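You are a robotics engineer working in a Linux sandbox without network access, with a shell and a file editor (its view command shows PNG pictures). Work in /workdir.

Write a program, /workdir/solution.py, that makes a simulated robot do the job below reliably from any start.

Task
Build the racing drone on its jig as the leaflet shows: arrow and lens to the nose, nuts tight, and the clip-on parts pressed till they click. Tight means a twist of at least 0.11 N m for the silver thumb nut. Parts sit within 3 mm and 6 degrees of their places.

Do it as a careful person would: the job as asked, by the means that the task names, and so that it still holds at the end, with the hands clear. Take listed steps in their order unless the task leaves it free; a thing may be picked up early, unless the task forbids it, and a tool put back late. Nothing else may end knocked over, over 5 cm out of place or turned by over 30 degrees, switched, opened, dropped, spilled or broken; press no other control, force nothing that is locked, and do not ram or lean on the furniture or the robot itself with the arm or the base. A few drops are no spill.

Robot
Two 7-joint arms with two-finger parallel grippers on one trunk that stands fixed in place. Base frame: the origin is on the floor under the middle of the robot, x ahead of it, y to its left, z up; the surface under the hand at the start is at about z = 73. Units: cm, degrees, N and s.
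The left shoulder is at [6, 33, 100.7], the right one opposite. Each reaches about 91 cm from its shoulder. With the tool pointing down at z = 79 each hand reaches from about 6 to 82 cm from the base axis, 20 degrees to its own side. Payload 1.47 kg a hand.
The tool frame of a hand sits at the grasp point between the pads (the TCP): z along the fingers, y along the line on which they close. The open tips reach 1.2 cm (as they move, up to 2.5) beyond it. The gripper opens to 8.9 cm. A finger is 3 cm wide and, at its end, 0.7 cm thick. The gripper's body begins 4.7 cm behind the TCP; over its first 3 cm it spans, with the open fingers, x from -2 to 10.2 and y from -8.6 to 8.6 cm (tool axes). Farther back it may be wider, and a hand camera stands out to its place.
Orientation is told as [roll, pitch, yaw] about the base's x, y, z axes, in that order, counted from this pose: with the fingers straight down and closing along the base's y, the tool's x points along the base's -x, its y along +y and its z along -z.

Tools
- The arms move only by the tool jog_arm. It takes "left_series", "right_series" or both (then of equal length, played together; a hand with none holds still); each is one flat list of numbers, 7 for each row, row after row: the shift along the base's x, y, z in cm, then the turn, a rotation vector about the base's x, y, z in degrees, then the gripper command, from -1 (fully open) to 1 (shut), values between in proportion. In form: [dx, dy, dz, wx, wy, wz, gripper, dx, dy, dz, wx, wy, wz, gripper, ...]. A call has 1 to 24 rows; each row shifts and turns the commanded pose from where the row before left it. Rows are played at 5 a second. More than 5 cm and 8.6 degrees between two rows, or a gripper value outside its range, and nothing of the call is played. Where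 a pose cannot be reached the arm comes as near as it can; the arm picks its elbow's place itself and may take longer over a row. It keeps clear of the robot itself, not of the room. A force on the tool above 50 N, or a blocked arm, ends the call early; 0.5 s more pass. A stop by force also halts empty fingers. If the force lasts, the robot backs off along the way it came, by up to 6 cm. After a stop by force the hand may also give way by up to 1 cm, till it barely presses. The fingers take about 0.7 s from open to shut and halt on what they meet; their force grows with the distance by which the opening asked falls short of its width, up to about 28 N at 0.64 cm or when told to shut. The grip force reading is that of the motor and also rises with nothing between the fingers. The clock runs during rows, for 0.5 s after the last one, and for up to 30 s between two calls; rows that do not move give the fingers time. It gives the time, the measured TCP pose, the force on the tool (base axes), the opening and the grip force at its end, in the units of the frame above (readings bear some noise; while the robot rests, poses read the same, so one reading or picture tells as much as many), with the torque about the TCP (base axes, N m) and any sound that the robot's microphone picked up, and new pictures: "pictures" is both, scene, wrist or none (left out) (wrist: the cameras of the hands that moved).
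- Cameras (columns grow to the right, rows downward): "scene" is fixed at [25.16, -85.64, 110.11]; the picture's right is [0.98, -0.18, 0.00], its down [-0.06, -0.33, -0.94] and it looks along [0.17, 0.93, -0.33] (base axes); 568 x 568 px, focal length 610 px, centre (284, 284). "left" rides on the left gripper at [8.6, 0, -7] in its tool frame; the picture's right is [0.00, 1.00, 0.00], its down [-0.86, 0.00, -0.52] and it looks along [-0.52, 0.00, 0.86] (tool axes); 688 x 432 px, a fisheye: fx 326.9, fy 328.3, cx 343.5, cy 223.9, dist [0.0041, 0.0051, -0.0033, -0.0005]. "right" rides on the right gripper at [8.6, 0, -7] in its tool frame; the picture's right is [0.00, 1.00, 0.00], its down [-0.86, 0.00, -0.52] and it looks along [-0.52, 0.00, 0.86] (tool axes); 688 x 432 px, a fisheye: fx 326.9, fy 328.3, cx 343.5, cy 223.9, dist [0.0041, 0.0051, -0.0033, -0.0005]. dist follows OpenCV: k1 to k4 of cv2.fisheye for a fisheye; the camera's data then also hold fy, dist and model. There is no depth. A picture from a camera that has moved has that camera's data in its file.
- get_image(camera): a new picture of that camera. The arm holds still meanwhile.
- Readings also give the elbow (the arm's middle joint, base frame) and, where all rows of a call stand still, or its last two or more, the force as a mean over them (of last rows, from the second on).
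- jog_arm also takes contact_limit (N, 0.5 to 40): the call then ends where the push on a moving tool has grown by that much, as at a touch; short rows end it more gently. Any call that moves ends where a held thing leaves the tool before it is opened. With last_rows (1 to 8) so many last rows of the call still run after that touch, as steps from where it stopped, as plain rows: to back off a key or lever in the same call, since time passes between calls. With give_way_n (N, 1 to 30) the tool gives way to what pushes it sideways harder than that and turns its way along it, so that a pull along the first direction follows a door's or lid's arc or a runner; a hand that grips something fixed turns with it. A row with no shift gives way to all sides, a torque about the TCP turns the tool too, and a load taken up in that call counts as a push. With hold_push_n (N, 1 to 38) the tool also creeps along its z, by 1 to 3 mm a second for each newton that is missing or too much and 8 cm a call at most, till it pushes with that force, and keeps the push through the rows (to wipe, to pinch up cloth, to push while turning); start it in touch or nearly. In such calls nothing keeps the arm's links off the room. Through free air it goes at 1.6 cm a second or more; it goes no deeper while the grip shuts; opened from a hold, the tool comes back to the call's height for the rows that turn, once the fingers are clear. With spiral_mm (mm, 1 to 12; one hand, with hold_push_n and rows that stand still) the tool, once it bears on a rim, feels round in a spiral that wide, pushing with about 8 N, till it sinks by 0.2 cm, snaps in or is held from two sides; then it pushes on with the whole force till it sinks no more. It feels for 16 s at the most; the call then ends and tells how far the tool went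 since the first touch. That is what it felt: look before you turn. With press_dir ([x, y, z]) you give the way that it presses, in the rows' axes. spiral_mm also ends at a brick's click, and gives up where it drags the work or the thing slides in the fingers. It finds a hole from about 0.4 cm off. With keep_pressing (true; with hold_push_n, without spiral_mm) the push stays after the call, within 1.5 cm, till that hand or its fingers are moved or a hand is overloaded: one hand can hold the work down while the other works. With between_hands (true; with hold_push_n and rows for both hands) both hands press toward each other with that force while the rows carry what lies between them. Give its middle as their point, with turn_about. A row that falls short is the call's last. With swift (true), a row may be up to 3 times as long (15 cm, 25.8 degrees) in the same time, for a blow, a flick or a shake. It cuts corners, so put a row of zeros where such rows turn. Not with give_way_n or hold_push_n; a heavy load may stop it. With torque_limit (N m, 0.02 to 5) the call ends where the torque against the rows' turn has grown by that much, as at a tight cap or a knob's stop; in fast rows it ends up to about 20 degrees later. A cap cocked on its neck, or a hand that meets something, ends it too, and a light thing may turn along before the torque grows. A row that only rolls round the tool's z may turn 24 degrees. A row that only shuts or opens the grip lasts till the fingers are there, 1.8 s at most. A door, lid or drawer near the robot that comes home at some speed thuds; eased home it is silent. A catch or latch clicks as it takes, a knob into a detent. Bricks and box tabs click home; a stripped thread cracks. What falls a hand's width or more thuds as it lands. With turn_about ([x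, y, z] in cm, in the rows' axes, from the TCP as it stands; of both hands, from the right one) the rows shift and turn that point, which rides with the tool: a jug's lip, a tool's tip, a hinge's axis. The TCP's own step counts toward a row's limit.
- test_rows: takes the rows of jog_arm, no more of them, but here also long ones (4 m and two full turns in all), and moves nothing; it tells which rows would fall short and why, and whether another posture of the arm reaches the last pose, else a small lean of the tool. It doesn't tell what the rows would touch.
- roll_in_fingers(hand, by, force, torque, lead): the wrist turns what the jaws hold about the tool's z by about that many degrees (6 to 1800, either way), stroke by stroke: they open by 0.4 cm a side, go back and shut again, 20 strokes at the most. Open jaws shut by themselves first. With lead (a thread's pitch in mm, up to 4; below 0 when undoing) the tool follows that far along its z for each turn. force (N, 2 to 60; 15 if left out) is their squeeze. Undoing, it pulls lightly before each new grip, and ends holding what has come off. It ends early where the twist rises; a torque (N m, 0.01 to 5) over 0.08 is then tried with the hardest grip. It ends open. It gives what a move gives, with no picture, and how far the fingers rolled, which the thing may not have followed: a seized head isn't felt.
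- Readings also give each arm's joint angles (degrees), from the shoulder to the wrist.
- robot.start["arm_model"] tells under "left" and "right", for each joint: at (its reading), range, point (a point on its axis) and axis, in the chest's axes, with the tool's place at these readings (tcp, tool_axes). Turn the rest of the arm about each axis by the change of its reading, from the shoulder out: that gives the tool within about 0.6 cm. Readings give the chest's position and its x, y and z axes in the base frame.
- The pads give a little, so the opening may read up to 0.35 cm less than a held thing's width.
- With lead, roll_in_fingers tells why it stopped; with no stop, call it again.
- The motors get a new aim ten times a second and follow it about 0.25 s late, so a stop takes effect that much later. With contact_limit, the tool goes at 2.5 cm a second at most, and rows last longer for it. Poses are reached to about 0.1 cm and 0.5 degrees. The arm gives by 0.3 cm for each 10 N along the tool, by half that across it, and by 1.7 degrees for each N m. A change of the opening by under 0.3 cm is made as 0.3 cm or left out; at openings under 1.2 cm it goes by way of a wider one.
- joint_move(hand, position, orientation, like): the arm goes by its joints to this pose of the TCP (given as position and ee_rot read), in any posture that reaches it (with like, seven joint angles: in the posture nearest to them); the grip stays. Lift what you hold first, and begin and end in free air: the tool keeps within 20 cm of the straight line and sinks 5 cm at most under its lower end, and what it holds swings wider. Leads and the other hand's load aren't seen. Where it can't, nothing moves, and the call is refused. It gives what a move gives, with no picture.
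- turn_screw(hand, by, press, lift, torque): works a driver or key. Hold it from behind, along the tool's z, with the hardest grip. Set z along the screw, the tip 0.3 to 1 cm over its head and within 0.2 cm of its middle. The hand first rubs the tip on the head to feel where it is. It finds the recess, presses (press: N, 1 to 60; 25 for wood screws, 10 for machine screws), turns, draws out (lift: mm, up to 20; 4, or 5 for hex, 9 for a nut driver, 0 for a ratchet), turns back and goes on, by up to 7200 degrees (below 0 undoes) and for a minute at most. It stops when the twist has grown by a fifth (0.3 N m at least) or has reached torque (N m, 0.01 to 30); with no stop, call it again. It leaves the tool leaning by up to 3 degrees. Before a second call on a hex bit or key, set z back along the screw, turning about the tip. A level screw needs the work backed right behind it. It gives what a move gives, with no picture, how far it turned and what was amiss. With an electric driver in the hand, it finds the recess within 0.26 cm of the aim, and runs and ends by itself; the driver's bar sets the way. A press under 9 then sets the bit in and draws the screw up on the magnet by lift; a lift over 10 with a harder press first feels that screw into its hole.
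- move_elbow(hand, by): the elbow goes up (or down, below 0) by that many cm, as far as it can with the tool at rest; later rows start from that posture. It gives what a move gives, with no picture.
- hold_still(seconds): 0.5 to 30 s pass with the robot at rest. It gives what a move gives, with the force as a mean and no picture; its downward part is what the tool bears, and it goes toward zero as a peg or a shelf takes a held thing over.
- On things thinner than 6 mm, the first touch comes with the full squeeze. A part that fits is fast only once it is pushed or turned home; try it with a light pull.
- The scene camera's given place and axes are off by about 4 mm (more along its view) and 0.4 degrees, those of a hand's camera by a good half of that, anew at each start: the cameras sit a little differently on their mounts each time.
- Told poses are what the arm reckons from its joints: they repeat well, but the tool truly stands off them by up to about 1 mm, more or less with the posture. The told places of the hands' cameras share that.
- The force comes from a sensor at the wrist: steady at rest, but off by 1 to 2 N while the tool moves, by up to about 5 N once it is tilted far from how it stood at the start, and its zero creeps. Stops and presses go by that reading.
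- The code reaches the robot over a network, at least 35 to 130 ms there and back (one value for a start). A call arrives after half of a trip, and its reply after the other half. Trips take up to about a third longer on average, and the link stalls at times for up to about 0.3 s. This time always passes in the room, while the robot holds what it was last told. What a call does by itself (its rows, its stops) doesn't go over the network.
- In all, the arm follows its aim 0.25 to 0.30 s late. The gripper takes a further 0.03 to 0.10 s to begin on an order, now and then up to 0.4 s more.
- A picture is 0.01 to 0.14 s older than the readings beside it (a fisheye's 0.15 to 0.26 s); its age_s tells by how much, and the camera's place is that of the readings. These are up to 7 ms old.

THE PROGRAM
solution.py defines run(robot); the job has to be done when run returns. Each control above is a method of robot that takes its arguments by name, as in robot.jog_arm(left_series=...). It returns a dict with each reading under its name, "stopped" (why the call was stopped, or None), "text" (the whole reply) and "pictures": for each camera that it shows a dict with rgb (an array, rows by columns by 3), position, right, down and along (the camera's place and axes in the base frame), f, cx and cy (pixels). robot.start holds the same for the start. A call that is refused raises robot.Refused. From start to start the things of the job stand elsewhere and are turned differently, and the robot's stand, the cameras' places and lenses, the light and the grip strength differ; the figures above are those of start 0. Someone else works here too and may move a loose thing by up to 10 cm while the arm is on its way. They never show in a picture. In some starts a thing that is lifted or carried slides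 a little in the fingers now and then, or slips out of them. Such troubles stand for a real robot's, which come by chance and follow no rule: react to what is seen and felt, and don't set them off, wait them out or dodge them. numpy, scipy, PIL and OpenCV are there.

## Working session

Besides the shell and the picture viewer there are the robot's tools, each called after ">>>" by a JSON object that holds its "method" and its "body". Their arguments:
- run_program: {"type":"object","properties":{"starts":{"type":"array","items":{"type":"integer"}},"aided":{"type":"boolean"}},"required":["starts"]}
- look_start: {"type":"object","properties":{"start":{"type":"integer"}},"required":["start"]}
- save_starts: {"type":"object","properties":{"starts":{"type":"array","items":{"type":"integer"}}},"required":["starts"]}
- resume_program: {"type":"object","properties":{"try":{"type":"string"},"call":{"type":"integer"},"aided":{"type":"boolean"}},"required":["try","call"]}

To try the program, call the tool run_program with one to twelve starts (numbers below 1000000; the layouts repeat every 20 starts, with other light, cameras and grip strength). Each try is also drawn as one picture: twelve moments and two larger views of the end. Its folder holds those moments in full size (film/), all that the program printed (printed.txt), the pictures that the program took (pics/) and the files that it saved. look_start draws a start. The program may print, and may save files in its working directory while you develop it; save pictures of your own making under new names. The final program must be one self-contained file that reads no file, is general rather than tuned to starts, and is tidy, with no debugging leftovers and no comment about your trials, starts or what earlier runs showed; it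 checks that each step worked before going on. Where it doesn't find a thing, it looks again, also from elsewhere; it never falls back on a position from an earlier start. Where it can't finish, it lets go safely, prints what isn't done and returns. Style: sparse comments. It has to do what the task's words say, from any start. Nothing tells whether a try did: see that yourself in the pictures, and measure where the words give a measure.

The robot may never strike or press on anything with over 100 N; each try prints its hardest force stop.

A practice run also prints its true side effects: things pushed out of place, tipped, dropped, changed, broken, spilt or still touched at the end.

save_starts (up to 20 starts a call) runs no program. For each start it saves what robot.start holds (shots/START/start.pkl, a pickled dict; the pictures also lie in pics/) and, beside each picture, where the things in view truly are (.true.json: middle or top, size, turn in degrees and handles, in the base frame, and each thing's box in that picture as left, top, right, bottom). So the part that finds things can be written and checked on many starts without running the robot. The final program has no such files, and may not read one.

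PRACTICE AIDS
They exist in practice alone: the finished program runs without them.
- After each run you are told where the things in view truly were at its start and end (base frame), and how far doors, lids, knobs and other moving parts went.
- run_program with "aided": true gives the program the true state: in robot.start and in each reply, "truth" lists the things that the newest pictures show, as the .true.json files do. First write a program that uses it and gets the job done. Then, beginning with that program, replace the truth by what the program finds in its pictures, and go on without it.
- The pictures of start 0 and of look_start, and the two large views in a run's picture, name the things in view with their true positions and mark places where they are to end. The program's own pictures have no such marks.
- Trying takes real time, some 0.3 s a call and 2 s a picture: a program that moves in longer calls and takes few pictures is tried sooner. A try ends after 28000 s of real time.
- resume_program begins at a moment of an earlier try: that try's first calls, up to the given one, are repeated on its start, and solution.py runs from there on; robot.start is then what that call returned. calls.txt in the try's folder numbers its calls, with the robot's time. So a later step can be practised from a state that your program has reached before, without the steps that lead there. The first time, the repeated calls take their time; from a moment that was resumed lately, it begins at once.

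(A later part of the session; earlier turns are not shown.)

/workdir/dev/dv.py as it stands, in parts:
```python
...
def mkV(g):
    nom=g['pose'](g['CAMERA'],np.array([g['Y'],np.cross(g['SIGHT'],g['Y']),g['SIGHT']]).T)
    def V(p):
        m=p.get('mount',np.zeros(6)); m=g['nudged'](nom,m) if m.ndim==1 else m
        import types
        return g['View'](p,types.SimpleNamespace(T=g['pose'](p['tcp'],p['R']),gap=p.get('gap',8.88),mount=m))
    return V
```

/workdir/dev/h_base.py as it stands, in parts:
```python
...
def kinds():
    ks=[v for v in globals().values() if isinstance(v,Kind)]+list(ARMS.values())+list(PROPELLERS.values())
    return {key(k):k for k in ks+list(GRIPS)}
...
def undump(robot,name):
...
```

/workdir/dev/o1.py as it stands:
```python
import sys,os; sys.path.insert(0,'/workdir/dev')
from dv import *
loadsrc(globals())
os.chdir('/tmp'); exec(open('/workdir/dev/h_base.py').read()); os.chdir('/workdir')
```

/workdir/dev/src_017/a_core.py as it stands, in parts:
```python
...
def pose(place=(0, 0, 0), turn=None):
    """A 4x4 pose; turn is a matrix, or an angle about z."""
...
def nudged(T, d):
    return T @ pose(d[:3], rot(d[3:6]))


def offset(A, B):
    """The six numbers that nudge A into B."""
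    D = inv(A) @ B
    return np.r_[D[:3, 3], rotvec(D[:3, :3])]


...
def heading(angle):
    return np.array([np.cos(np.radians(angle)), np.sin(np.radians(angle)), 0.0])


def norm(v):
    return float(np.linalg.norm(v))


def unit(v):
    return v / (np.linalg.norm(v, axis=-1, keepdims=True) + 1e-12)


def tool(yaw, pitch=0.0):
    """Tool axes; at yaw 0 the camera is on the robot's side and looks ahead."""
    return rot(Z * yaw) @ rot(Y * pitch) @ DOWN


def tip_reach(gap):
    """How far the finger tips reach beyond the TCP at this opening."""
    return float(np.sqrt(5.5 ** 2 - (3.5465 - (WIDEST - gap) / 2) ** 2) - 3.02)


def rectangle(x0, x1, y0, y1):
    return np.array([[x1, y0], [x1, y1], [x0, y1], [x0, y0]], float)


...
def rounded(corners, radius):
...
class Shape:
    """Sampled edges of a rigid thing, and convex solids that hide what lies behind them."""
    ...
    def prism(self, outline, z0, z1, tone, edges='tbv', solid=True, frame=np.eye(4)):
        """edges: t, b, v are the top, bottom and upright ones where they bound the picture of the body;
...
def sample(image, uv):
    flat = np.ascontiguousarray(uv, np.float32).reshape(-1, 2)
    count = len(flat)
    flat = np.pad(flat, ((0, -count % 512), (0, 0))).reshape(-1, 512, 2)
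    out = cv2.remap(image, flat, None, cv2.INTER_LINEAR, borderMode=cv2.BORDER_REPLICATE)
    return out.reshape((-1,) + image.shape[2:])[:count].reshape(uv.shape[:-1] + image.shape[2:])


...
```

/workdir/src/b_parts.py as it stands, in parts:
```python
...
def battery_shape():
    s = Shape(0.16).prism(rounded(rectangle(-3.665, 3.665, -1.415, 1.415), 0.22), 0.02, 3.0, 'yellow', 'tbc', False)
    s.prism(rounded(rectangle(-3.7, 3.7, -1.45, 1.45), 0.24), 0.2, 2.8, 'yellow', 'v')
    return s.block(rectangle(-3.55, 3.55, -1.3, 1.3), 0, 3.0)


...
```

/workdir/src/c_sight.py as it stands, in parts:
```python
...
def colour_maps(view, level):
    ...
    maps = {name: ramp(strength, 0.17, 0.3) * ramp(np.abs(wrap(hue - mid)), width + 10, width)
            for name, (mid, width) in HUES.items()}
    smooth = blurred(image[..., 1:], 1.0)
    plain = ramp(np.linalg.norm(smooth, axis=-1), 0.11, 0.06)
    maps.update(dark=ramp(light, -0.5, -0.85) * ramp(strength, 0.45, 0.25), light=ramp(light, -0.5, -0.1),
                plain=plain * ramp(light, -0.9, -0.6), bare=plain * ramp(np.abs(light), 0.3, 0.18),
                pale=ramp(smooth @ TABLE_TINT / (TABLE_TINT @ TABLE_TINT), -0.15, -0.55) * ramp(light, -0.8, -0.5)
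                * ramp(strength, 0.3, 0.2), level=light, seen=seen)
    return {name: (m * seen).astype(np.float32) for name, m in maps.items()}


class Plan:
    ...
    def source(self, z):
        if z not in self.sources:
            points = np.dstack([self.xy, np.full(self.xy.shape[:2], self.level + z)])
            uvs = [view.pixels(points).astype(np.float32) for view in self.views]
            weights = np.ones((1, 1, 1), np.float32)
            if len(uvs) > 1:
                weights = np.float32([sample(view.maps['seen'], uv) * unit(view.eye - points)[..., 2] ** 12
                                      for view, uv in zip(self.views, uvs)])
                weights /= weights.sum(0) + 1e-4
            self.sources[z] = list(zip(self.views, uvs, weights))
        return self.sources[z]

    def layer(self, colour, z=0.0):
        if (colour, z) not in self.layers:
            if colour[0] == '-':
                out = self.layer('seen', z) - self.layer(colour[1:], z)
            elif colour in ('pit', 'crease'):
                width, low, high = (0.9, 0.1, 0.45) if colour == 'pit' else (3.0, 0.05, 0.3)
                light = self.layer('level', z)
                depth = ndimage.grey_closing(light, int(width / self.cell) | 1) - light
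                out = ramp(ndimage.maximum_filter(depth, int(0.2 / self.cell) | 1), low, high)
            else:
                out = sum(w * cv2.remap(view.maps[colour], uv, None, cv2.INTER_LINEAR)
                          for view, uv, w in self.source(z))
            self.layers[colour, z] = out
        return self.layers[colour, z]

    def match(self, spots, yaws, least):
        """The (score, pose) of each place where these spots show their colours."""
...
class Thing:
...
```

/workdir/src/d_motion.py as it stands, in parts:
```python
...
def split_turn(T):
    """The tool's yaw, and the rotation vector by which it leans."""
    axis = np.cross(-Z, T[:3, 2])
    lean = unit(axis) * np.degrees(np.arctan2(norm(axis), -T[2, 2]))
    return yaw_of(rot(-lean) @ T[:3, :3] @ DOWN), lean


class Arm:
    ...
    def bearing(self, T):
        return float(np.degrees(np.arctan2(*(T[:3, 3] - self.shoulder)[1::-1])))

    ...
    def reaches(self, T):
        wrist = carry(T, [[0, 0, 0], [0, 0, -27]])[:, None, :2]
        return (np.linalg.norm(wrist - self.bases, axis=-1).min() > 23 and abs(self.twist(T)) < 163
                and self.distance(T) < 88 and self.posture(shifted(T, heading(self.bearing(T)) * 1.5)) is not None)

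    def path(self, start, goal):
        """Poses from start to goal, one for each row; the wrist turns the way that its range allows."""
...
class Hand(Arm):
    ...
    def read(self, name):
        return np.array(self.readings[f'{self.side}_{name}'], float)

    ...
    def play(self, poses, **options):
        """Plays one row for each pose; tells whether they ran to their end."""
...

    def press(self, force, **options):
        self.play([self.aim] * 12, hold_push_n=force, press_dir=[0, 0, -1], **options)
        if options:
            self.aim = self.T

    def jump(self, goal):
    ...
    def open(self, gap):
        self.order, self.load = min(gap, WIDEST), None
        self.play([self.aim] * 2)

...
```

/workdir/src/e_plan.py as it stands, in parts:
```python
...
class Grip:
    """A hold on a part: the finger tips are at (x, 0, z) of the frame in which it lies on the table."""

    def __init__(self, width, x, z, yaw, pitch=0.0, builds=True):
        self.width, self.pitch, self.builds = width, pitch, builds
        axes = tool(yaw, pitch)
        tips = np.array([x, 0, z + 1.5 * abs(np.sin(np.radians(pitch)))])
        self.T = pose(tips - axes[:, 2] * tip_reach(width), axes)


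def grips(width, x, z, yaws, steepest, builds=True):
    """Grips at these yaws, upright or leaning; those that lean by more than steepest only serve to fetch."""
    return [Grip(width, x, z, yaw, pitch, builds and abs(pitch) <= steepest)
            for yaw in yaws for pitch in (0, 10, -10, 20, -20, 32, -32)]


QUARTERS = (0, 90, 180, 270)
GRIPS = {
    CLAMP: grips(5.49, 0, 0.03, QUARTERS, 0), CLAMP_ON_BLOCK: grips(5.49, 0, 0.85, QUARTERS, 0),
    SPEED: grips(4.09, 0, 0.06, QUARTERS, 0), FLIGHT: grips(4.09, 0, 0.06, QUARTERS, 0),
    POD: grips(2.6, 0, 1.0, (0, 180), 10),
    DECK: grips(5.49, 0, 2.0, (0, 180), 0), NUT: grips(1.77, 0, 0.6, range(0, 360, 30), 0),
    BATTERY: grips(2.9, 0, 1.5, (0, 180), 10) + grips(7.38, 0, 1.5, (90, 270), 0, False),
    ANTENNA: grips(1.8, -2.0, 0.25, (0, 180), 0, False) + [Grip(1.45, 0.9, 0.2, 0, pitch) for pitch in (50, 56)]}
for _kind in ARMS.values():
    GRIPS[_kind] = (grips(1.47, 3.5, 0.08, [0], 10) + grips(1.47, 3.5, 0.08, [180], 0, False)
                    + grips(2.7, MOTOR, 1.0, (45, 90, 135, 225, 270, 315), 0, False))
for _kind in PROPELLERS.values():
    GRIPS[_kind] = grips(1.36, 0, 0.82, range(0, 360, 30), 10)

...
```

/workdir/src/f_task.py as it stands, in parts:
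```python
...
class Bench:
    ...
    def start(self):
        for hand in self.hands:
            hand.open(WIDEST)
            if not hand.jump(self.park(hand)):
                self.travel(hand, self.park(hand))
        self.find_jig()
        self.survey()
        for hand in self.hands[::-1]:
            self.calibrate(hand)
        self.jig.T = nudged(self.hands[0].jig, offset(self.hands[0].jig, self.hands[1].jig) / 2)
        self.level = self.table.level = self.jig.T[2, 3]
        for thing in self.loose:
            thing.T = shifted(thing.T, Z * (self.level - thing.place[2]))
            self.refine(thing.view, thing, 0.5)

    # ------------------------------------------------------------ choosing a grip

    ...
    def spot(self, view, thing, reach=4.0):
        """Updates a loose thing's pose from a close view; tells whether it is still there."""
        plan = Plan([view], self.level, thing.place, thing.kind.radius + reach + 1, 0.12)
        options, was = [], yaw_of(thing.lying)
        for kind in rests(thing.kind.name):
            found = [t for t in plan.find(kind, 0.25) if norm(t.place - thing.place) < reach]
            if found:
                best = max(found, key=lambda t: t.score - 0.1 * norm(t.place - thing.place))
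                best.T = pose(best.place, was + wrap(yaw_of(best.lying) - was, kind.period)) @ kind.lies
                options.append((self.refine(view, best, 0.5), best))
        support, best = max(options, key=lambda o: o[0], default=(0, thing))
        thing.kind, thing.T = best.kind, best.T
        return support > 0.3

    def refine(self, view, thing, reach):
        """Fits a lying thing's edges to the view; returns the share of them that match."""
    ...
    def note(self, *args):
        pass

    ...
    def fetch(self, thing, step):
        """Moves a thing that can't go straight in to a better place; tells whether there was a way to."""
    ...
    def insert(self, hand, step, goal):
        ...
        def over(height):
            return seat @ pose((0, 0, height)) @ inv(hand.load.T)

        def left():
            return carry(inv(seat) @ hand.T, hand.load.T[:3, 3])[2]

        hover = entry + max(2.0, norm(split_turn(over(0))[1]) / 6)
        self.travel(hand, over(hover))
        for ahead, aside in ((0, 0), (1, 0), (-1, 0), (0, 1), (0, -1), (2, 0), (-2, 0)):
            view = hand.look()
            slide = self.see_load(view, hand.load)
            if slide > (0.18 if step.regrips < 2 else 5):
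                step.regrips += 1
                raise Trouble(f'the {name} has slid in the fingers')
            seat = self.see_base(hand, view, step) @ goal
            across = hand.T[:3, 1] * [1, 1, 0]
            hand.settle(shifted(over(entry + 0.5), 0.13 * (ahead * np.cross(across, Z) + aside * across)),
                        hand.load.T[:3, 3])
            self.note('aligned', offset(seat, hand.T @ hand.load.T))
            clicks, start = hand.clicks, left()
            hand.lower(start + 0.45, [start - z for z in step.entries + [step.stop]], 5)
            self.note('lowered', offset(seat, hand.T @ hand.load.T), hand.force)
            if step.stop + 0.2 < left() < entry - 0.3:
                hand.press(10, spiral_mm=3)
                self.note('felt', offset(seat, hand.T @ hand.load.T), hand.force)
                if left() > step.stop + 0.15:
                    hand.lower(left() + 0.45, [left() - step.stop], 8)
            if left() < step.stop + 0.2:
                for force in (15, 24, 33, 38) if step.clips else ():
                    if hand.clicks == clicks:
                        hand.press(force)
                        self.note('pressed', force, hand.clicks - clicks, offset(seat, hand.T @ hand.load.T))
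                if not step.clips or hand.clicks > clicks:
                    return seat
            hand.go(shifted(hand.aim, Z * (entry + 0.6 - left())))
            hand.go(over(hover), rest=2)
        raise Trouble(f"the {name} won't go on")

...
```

```bash
cd /workdir && cat src/a_core.py; cat dev/dv.py | head -60; cat dev/sum.py
```

```text
"""Builds the racing drone on its jig. Units: cm, degrees, N."""

from collections import Counter
from functools import lru_cache

import cv2
import numpy as np
from scipy import ndimage
from scipy.optimize import least_squares
from scipy.spatial.transform import Rotation

X, Y, Z = np.eye(3)
DOWN = np.diag([-1.0, 1.0, -1.0])
CAMERA = np.array([8.6, 0.0, -7.0])
SIGHT = np.array([-0.5173, 0.0, 0.8558])
WIDEST = 8.88


# ---------------------------------------------------------------- geometry

def rot(vector):
    return Rotation.from_rotvec(np.asarray(vector, float), degrees=True).as_matrix()


def rotvec(matrix):
    return Rotation.from_matrix(matrix).as_rotvec(degrees=True)


def pose(place=(0, 0, 0), turn=None):
    """A 4x4 pose; turn is a matrix, or an angle about z."""
    T = np.eye(4)
    T[:3, 3] = place
    if turn is not None:
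        T[:3, :3] = rot(Z * turn) if np.isscalar(turn) else turn
    return T


def frame_of(place, axes):
    return pose(place, Rotation.from_matrix(np.array(axes, float).T).as_matrix())


def inv(T):
    return pose(-T[:3, :3].T @ T[:3, 3], T[:3, :3].T)


def carry(T, points):
    return np.asarray(points, float) @ T[:3, :3].T + T[:3, 3]


def shifted(T, by):
    return pose(T[:3, 3] + by, T[:3, :3])


def nudged(T, d):
    return T @ pose(d[:3], rot(d[3:6]))


def offset(A, B):
    """The six numbers that nudge A into B."""
    D = inv(A) @ B
    return np.r_[D[:3, 3], rotvec(D[:3, :3])]


def yaw_of(T):
    return float(np.degrees(np.arctan2(T[1, 0] - T[0, 1], T[0, 0] + T[1, 1])))


def tilt_of(T):
    return float(np.degrees(np.arccos(np.clip(T[2, 2], -1, 1))))


def wrap(angle, period=360.0):
    return (angle + period / 2) % period - period / 2


def heading(angle):
    return np.array([np.cos(np.radians(angle)), np.sin(np.radians(angle)), 0.0])


def norm(v):
    return float(np.linalg.norm(v))


def unit(v):
    return v / (np.linalg.norm(v, axis=-1, keepdims=True) + 1e-12)


def tool(yaw, pitch=0.0):
    """Tool axes; at yaw 0 the camera is on the robot's side and looks ahead."""
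    return rot(Z * yaw) @ rot(Y * pitch) @ DOWN


def tip_reach(gap):
    """How far the finger tips reach beyond the TCP at this opening."""
    return float(np.sqrt(5.5 ** 2 - (3.5465 - (WIDEST - gap) / 2) ** 2) - 3.02)


def rectangle(x0, x1, y0, y1):
    return np.array([[x1, y0], [x1, y1], [x0, y1], [x0, y0]], float)


def circle(radius, x=0.0, y=0.0, sides=24):
    a = (np.arange(sides) + 0.5) * 2 * np.pi / sides
    return np.c_[x + radius * 1.004 * np.cos(a), y + radius * 1.004 * np.sin(a)]


def rounded(corners, radius):
    corners = np.asarray(corners, float)
    out = []
    for a, b, c in zip(np.roll(corners, 1, 0), corners, np.roll(corners, -1, 0)):
        u, v = unit(a - b), unit(c - b)
        half = np.arccos(np.clip(u @ v, -1, 1)) / 2
        cut = min(radius / np.tan(half), 0.49 * norm(a - b), 0.49 * norm(c - b))
        w = np.sin(half)
        for s in np.linspace(0, 1, 4):
            k = np.array([(1 - s) ** 2, 2 * s * (1 - s) * w, s * s])
            out.append(k @ [b + u * cut, b, b + v * cut] / k.sum())
    return np.array(out)


def mirrored(quarter):
    """A full outline from its first quadrant, listed anticlockwise."""
    q = np.asarray(quarter, float)
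    return np.vstack([q, q[::-1] * [-1, 1], -q, q[::-1] * [1, -1]])


CORNERS = [(1, 1), (-1, 1), (-1, -1), (1, -1)]


class Shape:
    """Sampled edges of a rigid thing, and convex solids that hide what lies behind them."""

    def __init__(self, spacing=0.12):
        self.spacing = spacing
        self.rows, self.solids = [], []
        self._edges = self._cloud = None

    def edge(self, a, b, face1, face2, tone, crease=False):
        n = max(1, int(round(norm(b - a) / self.spacing)))
        share = norm(b - a) / n / self.spacing
        for s in (np.arange(n) + 0.5) / n:
            self.rows.append(np.r_[a + s * (b - a), unit(b - a), face1, face2, TONES.index(tone), crease, share])

    def prism(self, outline, z0, z1, tone, edges='tbv', solid=True, frame=np.eye(4)):
        """edges: t, b, v are the top, bottom and upright ones where they bound the picture of the body;
        c adds the top's rim where a side shows below it."""
        outline = np.asarray(outline, float)
        low, high = (carry(frame, np.c_[outline, np.full(len(outline), z)]) for z in (z0, z1))
        up = frame[:3, 2]
        sides = unit(np.cross(np.roll(low, -1, 0) - low, up))
        for i in range(len(outline)):
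            j = (i + 1) % len(outline)
            if 't' in edges:
                self.edge(high[i], high[j], up, sides[i], tone)
            if 'c' in edges:
                self.edge(high[i], high[j], up, sides[i], 'any', True)
            if 'b' in edges:
                self.edge(low[i], low[j], -up, sides[i], tone)
            if 'v' in edges and np.cross(sides[i - 1], sides[i]) @ up > 0:
                self.edge(low[i], high[i], sides[i - 1], sides[i], tone)
        if solid:
            normals = np.vstack([sides, up, -up])
            corners = np.vstack([low, high])
            self.solids.append((normals, (corners @ normals.T).max(0), corners))
        return self

    def block(self, outline, z0, z1, frame=np.eye(4)):
        return self.prism(outline, z0, z1, None, '', True, frame)

    def mark(self, outline, z, tone, frame=np.eye(4)):
        """A flat patch, or the mouth of a hole, on a face that looks along z."""
        p = carry(frame, np.c_[outline, np.full(len(outline), z)])
        up = frame[:3, 2]
        for a, b in zip(p, np.roll(p, -1, 0)):
            self.edge(a, b, up, unit(np.cross(b - a, up)), tone, 2)
        return self

    def add(self, other, T=np.eye(4), edges=True):
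        R = T[:3, :3]
        if edges and other.rows:
            e = other.edges.copy()
            e[:, :12] = (e[:, :12].reshape(-1, 4, 3) @ R.T).reshape(-1, 12)
            e[:, :3] += T[:3, 3]
            self.rows += list(e)
        for normals, limits, corners in other.solids:
            self.solids.append((normals @ R.T, limits + normals @ R.T @ T[:3, 3], carry(T, corners)))
        return self

    @property
    def edges(self):
        if self._edges is None or len(self._edges) != len(self.rows):
            self._edges = np.array(self.rows)
        return self._edges

    @property
    def corners(self):
        return np.vstack([s[2] for s in self.solids])

    def hides(self, points, eye, grow=-0.02):
        """Which of the points are hidden from the eye."""
        hidden = np.zeros(len(points), bool)
        way = eye - points
        for normals, limits, _ in self.solids:
            room = limits + grow - points @ normals.T
            rate = way @ normals.T
            t = room / np.where(np.abs(rate) < 1e-9, 1e-9, rate)
            enter = np.where(rate < 0, t, 0).max(1)
            leave = np.where(rate >= 0, t, 1).min(1)
            hidden |= enter < leave
        return hidden

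    @property
    def cloud(self):
        """Points along the solids' edges, about half a centimetre apart."""
        if self._cloud is None:
            points = []
            for _, _, corners in self.solids:
                low, high = np.split(corners, 2)
                for a, b in zip(np.vstack([low, high, low]), np.vstack([np.roll(low, 1, 0), np.roll(high, 1, 0), high])):
                    points.append(np.linspace(a, b, int(min(norm(b - a) / 0.5, 12)) + 2))
            points = np.vstack(points)
            self._cloud = points[np.unique(np.rint(points / 0.15), axis=0, return_index=True)[1]]
        return self._cloud

    def clearance(self, points):
        """About how far each point is from the solids; below 0 inside them."""
        out = np.full(len(points), 99.0)
        for normals, limits, _ in self.solids:
            out = np.minimum(out, (points @ normals.T - limits).max(1))
        return out


# ---------------------------------------------------------------- pictures

# What sets a body off from its surroundings, as weights on log R, G, B.
CONTRASTS = {
    'dark': (-0.33, -0.34, -0.33), 'bright': (0.33, 0.34, 0.33), 'any': (0.33, 0.34, 0.33),
    'orange': (1.0, -0.3, -0.7), 'yellow': (0.5, 0.5, -1.0), 'green': (-0.5, 1.0, -0.5),
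    'red': (1.0, -0.7, -0.3), 'blue': (-1.0, 0.0, 1.0), 'purple': (0.4, -1.0, 0.6), 'grey': (-3.0, 0.0, 3.0),
    'teal': (-1.0, 0.4, 0.2),
}
TONES = list(CONTRASTS)
WEIGHTS = np.array(list(CONTRASTS.values()), np.float32)


def sample(image, uv):
    flat = np.ascontiguousarray(uv, np.float32).reshape(-1, 2)
    count = len(flat)
    flat = np.pad(flat, ((0, -count % 512), (0, 0))).reshape(-1, 512, 2)
    out = cv2.remap(image, flat, None, cv2.INTER_LINEAR, borderMode=cv2.BORDER_REPLICATE)
    return out.reshape((-1,) + image.shape[2:])[:count].reshape(uv.shape[:-1] + image.shape[2:])


class View:
    """A hand camera's picture, with the tool's pose and the opening when it was taken."""

    def __init__(self, picture, hand):
        self.rgb = np.asarray(picture['rgb'], np.float32)
        self.focal = np.array([picture['f'], picture['fy']], float)
        self.centre = np.array([picture['cx'], picture['cy']], float)
        self.bend = np.asarray(picture['dist'], float)
        self.hand, self.tcp, self.gap, self.maps = hand, hand.T, hand.gap, None
        self.logs = np.log(cv2.GaussianBlur(self.rgb, (0, 0), 0.6) + 14)

    @property
    def cam(self):
        return self.tcp @ self.hand.mount

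    @property
    def eye(self):
        return self.cam[:3, 3]

    def pixels(self, points):
        p = (np.asarray(points, float) - self.eye) @ self.cam[:3, :3]
        r = np.hypot(p[..., 0], p[..., 1]) + 1e-12
        t = np.arctan2(r, p[..., 2])
        k, s = self.bend, np.minimum(t * t, 2.0)
        bent = t * (1 + s * (k[0] + s * (k[1] + s * (k[2] + s * k[3]))))
        return self.centre + self.focal * p[..., :2] * (bent / r)[..., None]

    def rays(self, uv):
        q = (np.asarray(uv, float) - self.centre) / self.focal
        bent = np.linalg.norm(q, axis=-1) + 1e-12
        k, t = self.bend, bent
        for _ in range(4):
            s = t * t
            t = bent / (1 + s * (k[0] + s * (k[1] + s * (k[2] + s * k[3]))))
        return np.concatenate([q * (np.sin(t) / bent)[..., None], np.cos(t)[..., None]], -1) @ self.cam[:3, :3].T

    def shows(self, uv, border=4):
        h, w = self.rgb.shape[:2]
        return ((uv > border) & (uv < [w - 1 - border, h - 1 - border])).all(-1) & (
            np.linalg.norm(uv - self.centre, axis=-1) < 325)

    def colours(self, points):
        return sample(self.rgb, self.pixels(points))


class Outline:
    """The edges of a shape that one view can show, and how they move in it with the shape's pose."""

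    def __init__(self, view, shape, T, screens=(), most=700):
        self.view, self.T = view, T
        e = shape.edges
        eye = carry(inv(T), view.eye)
        sight = unit(eye - e[:, :3])
        f1, f2 = (sight * e[:, 6:9]).sum(1), (sight * e[:, 9:12]).sum(1)
        e = e[np.choose(e[:, 13].astype(int), [f1 * f2 < 0, (f1 > 0.15) & (f2 > 0.25), f1 > 0.2])]
        e = e[view.shows(view.pixels(carry(T, e[:, :3])))]
        e = e[~shape.hides(e[:, :3], eye)]
        for screen, where, grow in screens:
            local = inv(where)
            e = e[~screen.hides(carry(local @ T, e[:, :3]), carry(local, view.eye), grow)]
        if len(e) > most:
            e = e[np.linspace(0, len(e) - 1, most).astype(int)]
        self.points, self.tone, self.share = e[:, :3], e[:, 12].astype(int), e[:, 14]
        self.tangent = e[:, 3:6]
        self.outward = np.where(e[:, 13:14] == 2, e[:, 9:12], e[:, 6:9] + e[:, 9:12])
        self.place(T)

    def place(self, T):
        self.T = T
        self.uv = self.view.pixels(carry(T, self.points))
        step = np.stack([self.view.pixels(carry(T, self.points + 0.01 * a)) - self.uv for a in (X, Y, Z)], -1) / 0.01
        along = unit(np.einsum('nij,nj->ni', step, self.tangent))
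        self.normal = np.c_[along[:, 1], -along[:, 0]]
        self.normal *= np.sign(np.einsum('ni,nij,nj->n', self.normal, step, self.outward) + 1e-9)[:, None]
        self.motion = np.concatenate([step, np.radians(np.cross(self.points[:, None], step))], -1)
        self.slope = np.einsum('ni,nij->nj', self.normal, self.motion)

    def contrast(self, uv, width):
        step = self.normal * width
        d = ((sample(self.view.logs, uv - step) - sample(self.view.logs, uv + step)) * WEIGHTS[self.tone]).sum(-1)
        return np.where(self.tone == TONES.index('any'), np.abs(d), d)

    def scores(self, nudges, width):
        """How well the edges match the picture after each of these small changes of pose."""
        pick = np.einsum('nij,kj->kni', self.motion, nudges) + self.uv
        return (np.tanh(np.maximum(self.contrast(pick, width), -0.1) / 0.45) * self.share).sum(1)

    def measure(self, reach):
        """How far outside each model edge the picture's edge lies (pixels), and how much that counts."""
        steps = np.arange(-reach, reach + 0.01, 0.5)
        c = self.contrast(self.uv + steps[:, None, None] * self.normal, 1.0)
        peak = np.zeros_like(c, bool)
        peak[1:-1] = (c[1:-1] >= c[:-2]) & (c[1:-1] > c[2:])
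        worth = np.where(peak, c, 0) * np.exp(-0.5 * (steps[:, None] / (0.7 * reach)) ** 2)
        best = worth.argmax(0)
        every = np.arange(len(best))
        strength = np.where(worth[best, every] > 0, c[best, every], 0)
        near = np.arange(-2, 2.01, 0.5)
        rgb = sample(self.view.rgb, self.uv + (steps[best] + near[:, None])[..., None] * self.normal)
        change = rgb[-2:].mean(0) - rgb[:2].mean(0)
        rise = np.maximum((np.diff(rgb, axis=0) * change).sum(-1), 0) ** 2
        fine = (rise * (near[1:, None] - 0.25)).sum(0) / (rise.sum(0) + 1e-9)
        return steps[best] + fine, np.clip((strength - 0.05) / 0.25, 0, 1) * self.share


def search(outlines, spans, width):
    """The best change of pose on a grid; spans holds (reach, step) for each of its six numbers."""
    axes = [np.arange(-round(r / s), round(r / s) + 1) * s if r else [0.0] for r, s in spans]
    grid = np.stack(np.meshgrid(*axes, indexing='ij'), -1).reshape(-1, 6)
    total = np.concatenate([sum(o.scores(part, width) for o in outlines)
                            for part in np.array_split(grid, len(grid) // 1500 + 1)])
    reach = np.array([r or 1.0 for r, _ in spans])
    return grid[(total * (1 - 0.03 * ((grid / reach) ** 2).sum(1))).argmax()]


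def flat(reach, turn):
    return [reach, reach, 0, 0, 0, turn]


class Fit:
    """The pose at which a shape's edges match the views, near a guess that is good to about sigma."""

    def __init__(self, shape, views, guess, sigma, screens=lambda view: (), start=None, reaches=(4, 3, 2.5, 2, 2, 2)):
        T = guess if start is None else start
        weight = np.r_[1 / np.asarray(sigma, float) ** 2, 1 / 0.3 ** 2]
        swell = 0.0
        self.T, self.support, self.count, self.cov = T, 0.0, 0, np.diag(np.square(sigma))
        for turn, reach in enumerate(reaches):
            if turn % 3 == 0:
                self.outlines = [o for o in (Outline(v, shape, T, screens(v)) for v in views) if len(o.points)]
                if not self.outlines:
                    return
            for o in self.outlines:
                o.place(T)
            gaps, worth = np.hstack([o.measure(reach) for o in self.outlines])
            A = np.vstack([np.c_[o.slope, o.tone != TONES.index('any')] for o in self.outlines])
            prior = np.r_[offset(T, guess), 0]
            d = np.r_[np.zeros(6), swell]
            for _ in range(5):
                w = worth / (1 + ((gaps - A @ d) / (0.3 * reach)) ** 2) ** 2 * 0.6
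                H = A.T @ (A * w[:, None]) + np.diag(weight)
                d = np.linalg.solve(H, A.T @ (w * gaps) + weight * prior)
            T, swell = nudged(T, d), d[6]
        share = np.hstack([o.share for o in self.outlines])
        self.T, self.count, self.swell = T, float(share.sum()), swell
        self.misses, self.worth = gaps - A @ d, worth
        self.support = float((np.minimum(2 * worth, share) * (np.abs(self.misses) < 1.0)).sum() / self.count)
        self.cov = np.linalg.inv(H)[:6, :6]
import sys, pickle, glob, json, time
sys.path.insert(0,'/workdir/dev')
import numpy as np, cv2
np.set_printoptions(precision=3,suppress=True,linewidth=160)
def loadsrc(g,pat='abcdefgh'):
    for f in sorted(glob.glob('/workdir/src/*.py')):
        if f.split('/')[-1][0] in pat: exec(compile(open(f).read(),f,'exec'),g)
def save(n,im): cv2.imwrite(n,np.ascontiguousarray(np.clip(im,0,255).astype(np.uint8)[...,::-1]))
def draw(view,outs,size=480,pad=12,gamma=.7,box=None,label='',meas=False):
    uv=np.vstack([o.uv for o in outs]) if box is None else np.array(box,float)
    if not len(uv): uv=np.array([[200,100],[480,380.]])
    c=(uv.min(0)+uv.max(0))/2; r=(uv.max(0)-uv.min(0)).max()/2+pad; s=size/(2*r)
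    M=np.array([[s,0,size/2-s*c[0]],[0,s,size/2-s*c[1]]])
    im=cv2.warpAffine(255*(np.clip(view.rgb,0,255)/255)**gamma,M,(size,size),flags=cv2.INTER_CUBIC); im=np.clip(im,0,255).astype(np.uint8)
    for k,o in enumerate(outs):
        if not len(o.uv): continue
        g,w=o.measure(2)
        for p,gg,ww,sh in zip(o.uv@M[:,:2].T+M[:,2],g,w,o.share):
            col=((0,255,0),(0,255,255))[k%2] if ww>.3*sh and abs(gg)<1 else (255,0,255)
            cv2.circle(im,(int(round(p[0]*8)),int(round(p[1]*8))),7,col,-1,cv2.LINE_AA,3)
    for j,l in enumerate(label.split('\n')): cv2.putText(im,l,(4,16+16*j),0,.5,(0,0,0),3); cv2.putText(im,l,(4,16+16*j),0,.5,(255,255,0),1)
    return im
def sheet(ims,cols=4):
    ims=list(ims); ims+=[np.zeros_like(ims[0])]*(-len(ims)%cols)
    return np.vstack([np.hstack(ims[i:i+cols]) for i in range(0,len(ims),cols)])
def truth(start):
    T={}
    for f in sorted(glob.glob('/workdir/shots/%d/pics/*.true.json'%(start%20))):
        for x in json.load(open(f))['things']:
            if 'centre' in x: T[(x['name'],tuple(x['centre']))]=x
    return list(T.values())
def mkV(g):
    nom=g['pose'](g['CAMERA'],np.array([g['Y'],np.cross(g['SIGHT'],g['Y']),g['SIGHT']]).T)
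    def V(p):
        m=p.get('mount',np.zeros(6)); m=g['nudged'](nom,m) if m.ndim==1 else m
        import types
        return g['View'](p,types.SimpleNamespace(T=g['pose'](p['tcp'],p['R']),gap=p.get('gap',8.88),mount=m))
    return V
import sys,glob,re
for f in [f for a in sys.argv[1:] for f in sorted(glob.glob(f'/workdir/runs/{a}_*/log.txt'),key=lambda f:int(f.split('start')[1].split('/')[0]))]:
    L=open(f).read().split('\n'); ev=[]; n=0
    for l in L:
        if l.startswith('# STATE'): n=int(re.search(r's(\d+)\.pkl',l).group(1))
        if l.startswith(('# TROUBLE','# CRASH','# fetch')): ev.append(f'{n}:'+(l[10:] if 'TROUBLE' in l else ' '.join(l[2:].split('[')[0].split())))
        m=re.match(r'\s+.*heard: ([^|]*)',l)
        if m and m.group(1).strip()!='snap': ev.append(f'{n}:HEARD '+m.group(1).strip())
    print(f.split('/')[-2],'done',n,'|','; '.join(ev)[:700])
```

```bash
cd /workdir && cp -r src dev/src_018 && python - <<'EOF'
import re
def sub(f,a,b,n=1):
    s=open(f).read(); assert s.count(a)>=1,(f,a); assert n==0 or s.count(a)==n,(f,a,s.count(a)); open(f,'w').write(s.replace(a,b))
f='src/e_plan.py'
sub(f,'''    """A hold on a part: the finger tips are at (x, 0, z) of the frame in which it lies on the table."""

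    def __init__(self, width, x, z, yaw, pitch=0.0, builds=True):
        self.width, self.pitch, self.builds = width, pitch, builds
        axes = tool(yaw, pitch)
        tips = np.array([x, 0, z + 1.5 * abs(np.sin(np.radians(pitch)))])
        self.T = pose(tips - axes[:, 2] * tip_reach(width), axes)


def grips(width, x, z, yaws, steepest, builds=True):
    """Grips at these yaws, upright or leaning; those that lean by more than steepest only serve to fetch."""
    return [Grip(width, x, z, yaw, pitch, builds and abs(pitch) <= steepest)
''','''    """A hold on a part: the finger tips are at (x, 0, z) of the frame in which it lies on the table.
    Leaning tips keep their lower corner at z or, on a round part, reach as far down its side as low allows."""

    def __init__(self, width, x, z, yaw, pitch=0.0, builds=True, low=None):
        self.width, self.pitch, self.builds = width, pitch, builds
        axes = tool(yaw, pitch)
        slope, corner, inset = abs(axes[2, 0]), z, 1.5
        if low is not None and pitch:
            corner = max(low, z - 1.5 * slope)
            inset = max((z - corner) / slope, 0.7)
        tips = [x, 0, corner + inset * slope] + (1.5 - inset) * np.sign(pitch) * axes[:, 0]
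        self.T = pose(tips - axes[:, 2] * tip_reach(width), axes)


def grips(width, x, z, yaws, steepest, low=None):
    """Grips at these yaws, upright or leaning; those that lean by more than steepest only serve to fetch."""
    return [Grip(width, x, z, yaw, pitch, abs(pitch) <= steepest, low)
''')
sub(f,"NUT: grips(1.77, 0, 0.6, range(0, 360, 30), 0),","NUT: grips(1.77, 0, 0.6, range(0, 360, 30), 0, 0.08),")
sub(f,"grips(7.38, 0, 1.5, (90, 270), 0, False)","grips(7.38, 0, 1.5, (90, 270), -1)")
sub(f,"grips(1.8, -2.0, 0.25, (0, 180), 0, False)","grips(1.8, -2.0, 0.25, (0, 180), -1)")
sub(f,"grips(1.47, 3.5, 0.08, [180], 0, False)","grips(1.47, 3.5, 0.08, [180], -1)")
sub(f,"(45, 90, 135, 225, 270, 315), 0, False))","(45, 90, 135, 225, 270, 315), -1, 0.55))")
sub(f,"grips(1.36, 0, 0.82, range(0, 360, 30), 10)","grips(1.36, 0, 0.82, range(0, 360, 30), 0, 0.78)")

f='src/b_parts.py'
sub(f,'''    s = Shape(0.16).prism(rounded(rectangle(-3.665, 3.665, -1.415, 1.415), 0.22), 0.02, 3.0, 'yellow', 'tbc', False)
''','''    outline = rounded(rectangle(-3.665, 3.665, -1.415, 1.415), 0.22)
    s = Shape(0.16).prism(outline, 0.02, 3.0, 'yellow', 'tc', False).prism(outline, 0.02, 3.0, 'any', 'b', False)
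''')

f='src/c_sight.py'
sub(f,"return {name: (m * seen).astype(np.float32) for name, m in maps.items()}","return {name: np.float16(m * seen) for name, m in maps.items()}")
sub(f,"sample(view.maps['seen'], uv) * unit(view.eye - points)[..., 2] ** 12\n                                      for view","sample(np.float32(view.maps['seen']), uv)\n                                      * unit(view.eye - points)[..., 2] ** 12 for view")
sub(f,"cv2.remap(view.maps[colour], uv","cv2.remap(np.float32(view.maps[colour]), uv")

f='src/d_motion.py'
sub(f,".min() > 23 and",".min() > 16 and")
sub(f,'''    def press(self, force, **options):
        self.play([self.aim] * 12, hold_push_n=force, press_dir=[0, 0, -1], **options)
        if options:
            self.aim = self.T
''','''    def press(self, force):
        """Presses down; aiming a little inward offsets the way the arm gives, so that the push is straight."""
        way = unit(-Z - 0.25 * heading(self.bearing(self.aim)))
        self.play([self.aim] * 12, hold_push_n=force, press_dir=way.tolist())

    def feel_in(self):
        self.play([self.aim] * 12, hold_push_n=10, press_dir=[0, 0, -1], spiral_mm=3)
        self.aim = self.T
''')

f='src/f_task.py'
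sub(f,'''        for ahead, aside in ((0, 0), (1, 0), (-1, 0), (0, 1), (0, -1), (2, 0), (-2, 0)):
''','''        upright = norm(split_turn(over(0))[1]) < 20
        for attempt, (ahead, aside) in enumerate(((0, 0), (1, 0), (-1, 0), (0, 1), (0, -1), (2, 0), (-2, 0))):
''')
sub(f,'''            if step.stop + 0.2 < left() < entry - 0.3:
                hand.press(10, spiral_mm=3)
''','''            on_rim = upright and (step.clips or attempt > 1)
            if step.stop + (0.07 if step.clips else 0.2) < left() < entry + (0.2 if on_rim else -0.08):
                hand.feel_in()
''')
sub(f,'''            if left() < step.stop + 0.2:
                for force in (15, 24, 33, 38) if step.clips else ():
                    if hand.clicks == clicks:
                        hand.press(force)
                        self.note('pressed', force, hand.clicks - clicks, offset(seat, hand.T @ hand.load.T))
                if not step.clips or hand.clicks > clicks:
                    return seat
''','''            if step.clips and left() < step.stop + 0.15:
                for force in (15, 24, 33):
                    if hand.clicks == clicks:
                        hand.press(force)
                        self.note('pressed', force, hand.clicks - clicks, offset(seat, hand.T @ hand.load.T), hand.force)
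                hand.press(2)
            if hand.clicks > clicks if step.clips else left() < step.stop + 0.2:
                return seat
''')
sub(f,"options.append((self.refine(view, best, 0.5), best))","options.append((self.refine(view, best, 0.8), best))")
sub(f,'''            self.refine(thing.view, thing, 0.5)
''','''            self.refine(thing.view, thing, 0.5)
            thing.view = None
''')
EOF
grep -n "battery" runs/018_start*/log.txt | grep "spot" | head -30; ls -la runs/018_start1/*.pkl | head -3; ls runs/018_start1 | head -40; cat dev/m1.py
```

```text
runs/018_start1/log.txt:657:# spot battery score 0.92 sup 0.83 [70.42 21.46 73.04] 87.0
runs/018_start1/log.txt:697:# spot battery score 0.96 sup 0.78 [70.52 21.55 73.04] 88.6
runs/018_start10/log.txt:684:# spot battery score 0.89 sup 0.75 [64.66  1.4  73.01] 116.4
runs/018_start12/log.txt:915:# spot battery score 0.87 sup 0.75 [58.56 12.11 73.  ] 77.4
runs/018_start18/log.txt:624:# spot battery score 0.95 sup 0.84 [74.38  2.4  72.99] 15.8
runs/018_start18/log.txt:642:# spot battery score 0.90 sup 0.57 [42.13  4.76 72.99] 0.3
runs/018_start18/log.txt:683:# spot battery score 0.92 sup 0.45 [42.3   4.71 72.99] -0.0
runs/018_start18/log.txt:706:# spot battery score 0.90 sup 0.60 [42.52  4.7  72.99] 0.2
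runs/018_start3/log.txt:614:# spot battery score 0.82 sup 0.68 [ 46.77 -16.85  72.97] 1.6
runs/018_start5/log.txt:584:# spot battery score 0.90 sup 0.87 [63.28 10.06 73.03] 85.8
-rw-r--r-- 1 agent agent 101756156 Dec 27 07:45 runs/018_start1/pics.pkl
-rw-r--r-- 1 agent agent   2479606 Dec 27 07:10 runs/018_start1/s0.pkl
-rw-r--r-- 1 agent agent   2480073 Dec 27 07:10 runs/018_start1/s1.pkl
calls.txt
film
film.png
log.txt
pics
pics.pkl
printed.txt
s0.pkl
s1.pkl
s10.pkl
s11.pkl
s12.pkl
s13.pkl
s14.pkl
s15.pkl
s16.pkl
s17.pkl
s18.pkl
s19.pkl
s2.pkl
s3.pkl
s4.pkl
s5.pkl
s6.pkl
s7.pkl
s8.pkl
s9.pkl
solution.py
exec(open('/workdir/dev/o1.py').read())
K=kinds(); V=mkV(globals()); ims=[]
def first(run,name):
    P=pickle.load(open(f'runs/{run}/pics.pkl','rb')); out=[]; prev=None
    for i,p in enumerate(P):
        l=p['load'] and p['load'][0]
        if l==name and prev!=name: out.append(p)
        prev=l
    return out
b=undump(None,'runs/017_start4/s1.pkl')
def test(shape,p,T):
    v=V(p); middle=pose((0,0,tip_reach(p['gap'])-.5)); s=Shape().add(shape,inv(middle)@T); g=v.tcp@middle; sc=b.screens(v)
    near=b.match(s,v,g,[0.12, 0.1, 0.04, 0.5, 0.6, 1.5], flat(0.3, 1.5),sc); wide=b.match(s,v,g,[0.6, 0.1, 0.6, 0.7, 8, 1.5], [1.0, 0, 1.0, 0, 12, 0],sc)
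    print('%.2f'%near.support,offset(g,near.T),'%.2f'%wide.support,offset(g,wide.T),'swell %.2f'%near.swell); return v,near
if __name__=='__main__':
  for s in (1,2,3,4):
    for p in first(f'017_start{s}','antenna'):
        if p['gap']<1.6: test(ANTENNA.shape,p,p['load'][1]@inv(ANTENNA.lies)@pose((-3,0,0.89),rot(Y*90)))
  for s in (2,3,4):
    for p in first(f'017_start{s}','battery')[-1:]:
        v,f=test(BATTERY.shape,p,p['load'][1]); ims.append(draw(v,f.outlines,420,pad=20))
  def mir(shape):
    s=Shape(); e=shape.edges.copy(); e[:,[1,4,7,10]]*=-1; s.rows=list(e); s.solids=[(n*[1,-1,1],l,c*[1,-1,1]) for n,l,c in shape.solids]; return s
  for s in (2,4):
    for p in first(f'017_start{s}','blue propeller'):
        v,f=test(mir(PROPELLERS['blue'].shape),p,p['load'][1]); ims.append(draw(v,f.outlines,420,pad=20))
  save('/tmp/v.png',sheet(ims[:6],3))
```

```bash
cd /workdir && cat > dev/r1.py <<'EOF'
exec(open('/workdir/dev/o1.py').read())
import re
K=kinds(); V=mkV(globals()); ims=[]
b=undump(None,'runs/018_start1/s1.pkl'); Bench.note=lambda *a:None
names=sys.argv[1].split(','); rng=np.random.default_rng(0)
for run in sys.argv[2:]:
  for d in sorted(glob.glob(f'runs/{run}_*')):
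    if not os.path.exists(d+'/pics.pkl'): continue
    L=open(d+'/log.txt').read().split('\n'); P=None
    for i,l in enumerate(L):
        m=re.match(r'# spot (.*) score (\S+) sup (\S+) \[(.*)\] (\S+)',l)
        if m and any(n in m.group(1) for n in names):
            j=i
            while ' pic ' not in L[j]: j-=1
            P=P or pickle.load(open(d+'/pics.pkl','rb')); v=V(P[int(L[j].split()[-1])])
            k=K[m.group(1)]; p=np.array(m.group(4).split(),float); T0=pose(p,float(m.group(5))); out=[]
            b.level=p[2]; t=Thing(k,T0@k.lies); b.spot(v,t); T1=t.lying
            for _ in range(6):
                t=Thing(k,nudged(T1,np.r_[rng.uniform(-.35,.35,2),0,0,0,rng.uniform(-4,4)])@k.lies); s=b.refine(v,t,.8); out.append(np.r_[offset(T1,t.lying)[[0,1,5]],s])
            out=np.array(out); print(d[5:],k.name,'old sup',m.group(3),'new-old',offset(T0,T1)[[0,1,5]],'spread',np.abs(out[:,:3]).max(0),'sup',out[:,3].min().round(2),out[:,3].max().round(2))
EOF
python dev/r1.py battery 018 017
```

```text
018_start1 battery old sup 0.83 new-old [ 0.01 -0.01 -0.16] spread [0.01 0.   0.05] sup 0.76 0.77
018_start1 battery old sup 0.78 new-old [-0.   -0.    0.05] spread [0.   0.   0.07] sup 0.78 0.79
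018_start10 battery old sup 0.75 new-old [ 0.02 -0.   -0.06] spread [0.   0.   0.04] sup 0.83 0.84
018_start12 battery old sup 0.75 new-old [0.02 0.   0.02] spread [0.   0.   0.04] sup 0.78 0.8
018_start18 battery old sup 0.84 new-old [ 0.   -0.    0.05] spread [0.   0.   0.03] sup 0.84 0.85
018_start18 battery old sup 0.57 new-old [0.74 0.   0.11] spread [0.   0.   0.05] sup 0.72 0.73
018_start18 battery old sup 0.45 new-old [0.56 0.01 0.19] spread [0.   0.   0.08] sup 0.57 0.6
018_start18 battery old sup 0.60 new-old [-0.06  0.01  0.29] spread [0.   0.02 0.27] sup 0.62 0.64
018_start3 battery old sup 0.68 new-old [-0.   -0.    0.02] spread [0.   0.   0.08] sup 0.71 0.72
018_start5 battery old sup 0.87 new-old [-0.01 -0.    0.04] spread [0.   0.   0.05] sup 0.81 0.84
017_start2 battery old sup 0.86 new-old [-0.    0.01 -0.14] spread [0.   0.   0.04] sup 0.86 0.87
017_start3 battery old sup 0.64 new-old [-0.   -0.01 -0.4 ] spread [0.01 0.01 0.21] sup 0.63 0.67
017_start4 battery old sup 0.69 new-old [ 0.01  0.01 -0.05] spread [0.   0.   0.05] sup 0.88 0.91
017_start4 battery old sup 0.68 new-old [-0.01 -0.02 -0.44] spread [0.   0.03 0.7 ] sup 0.62 0.69
```

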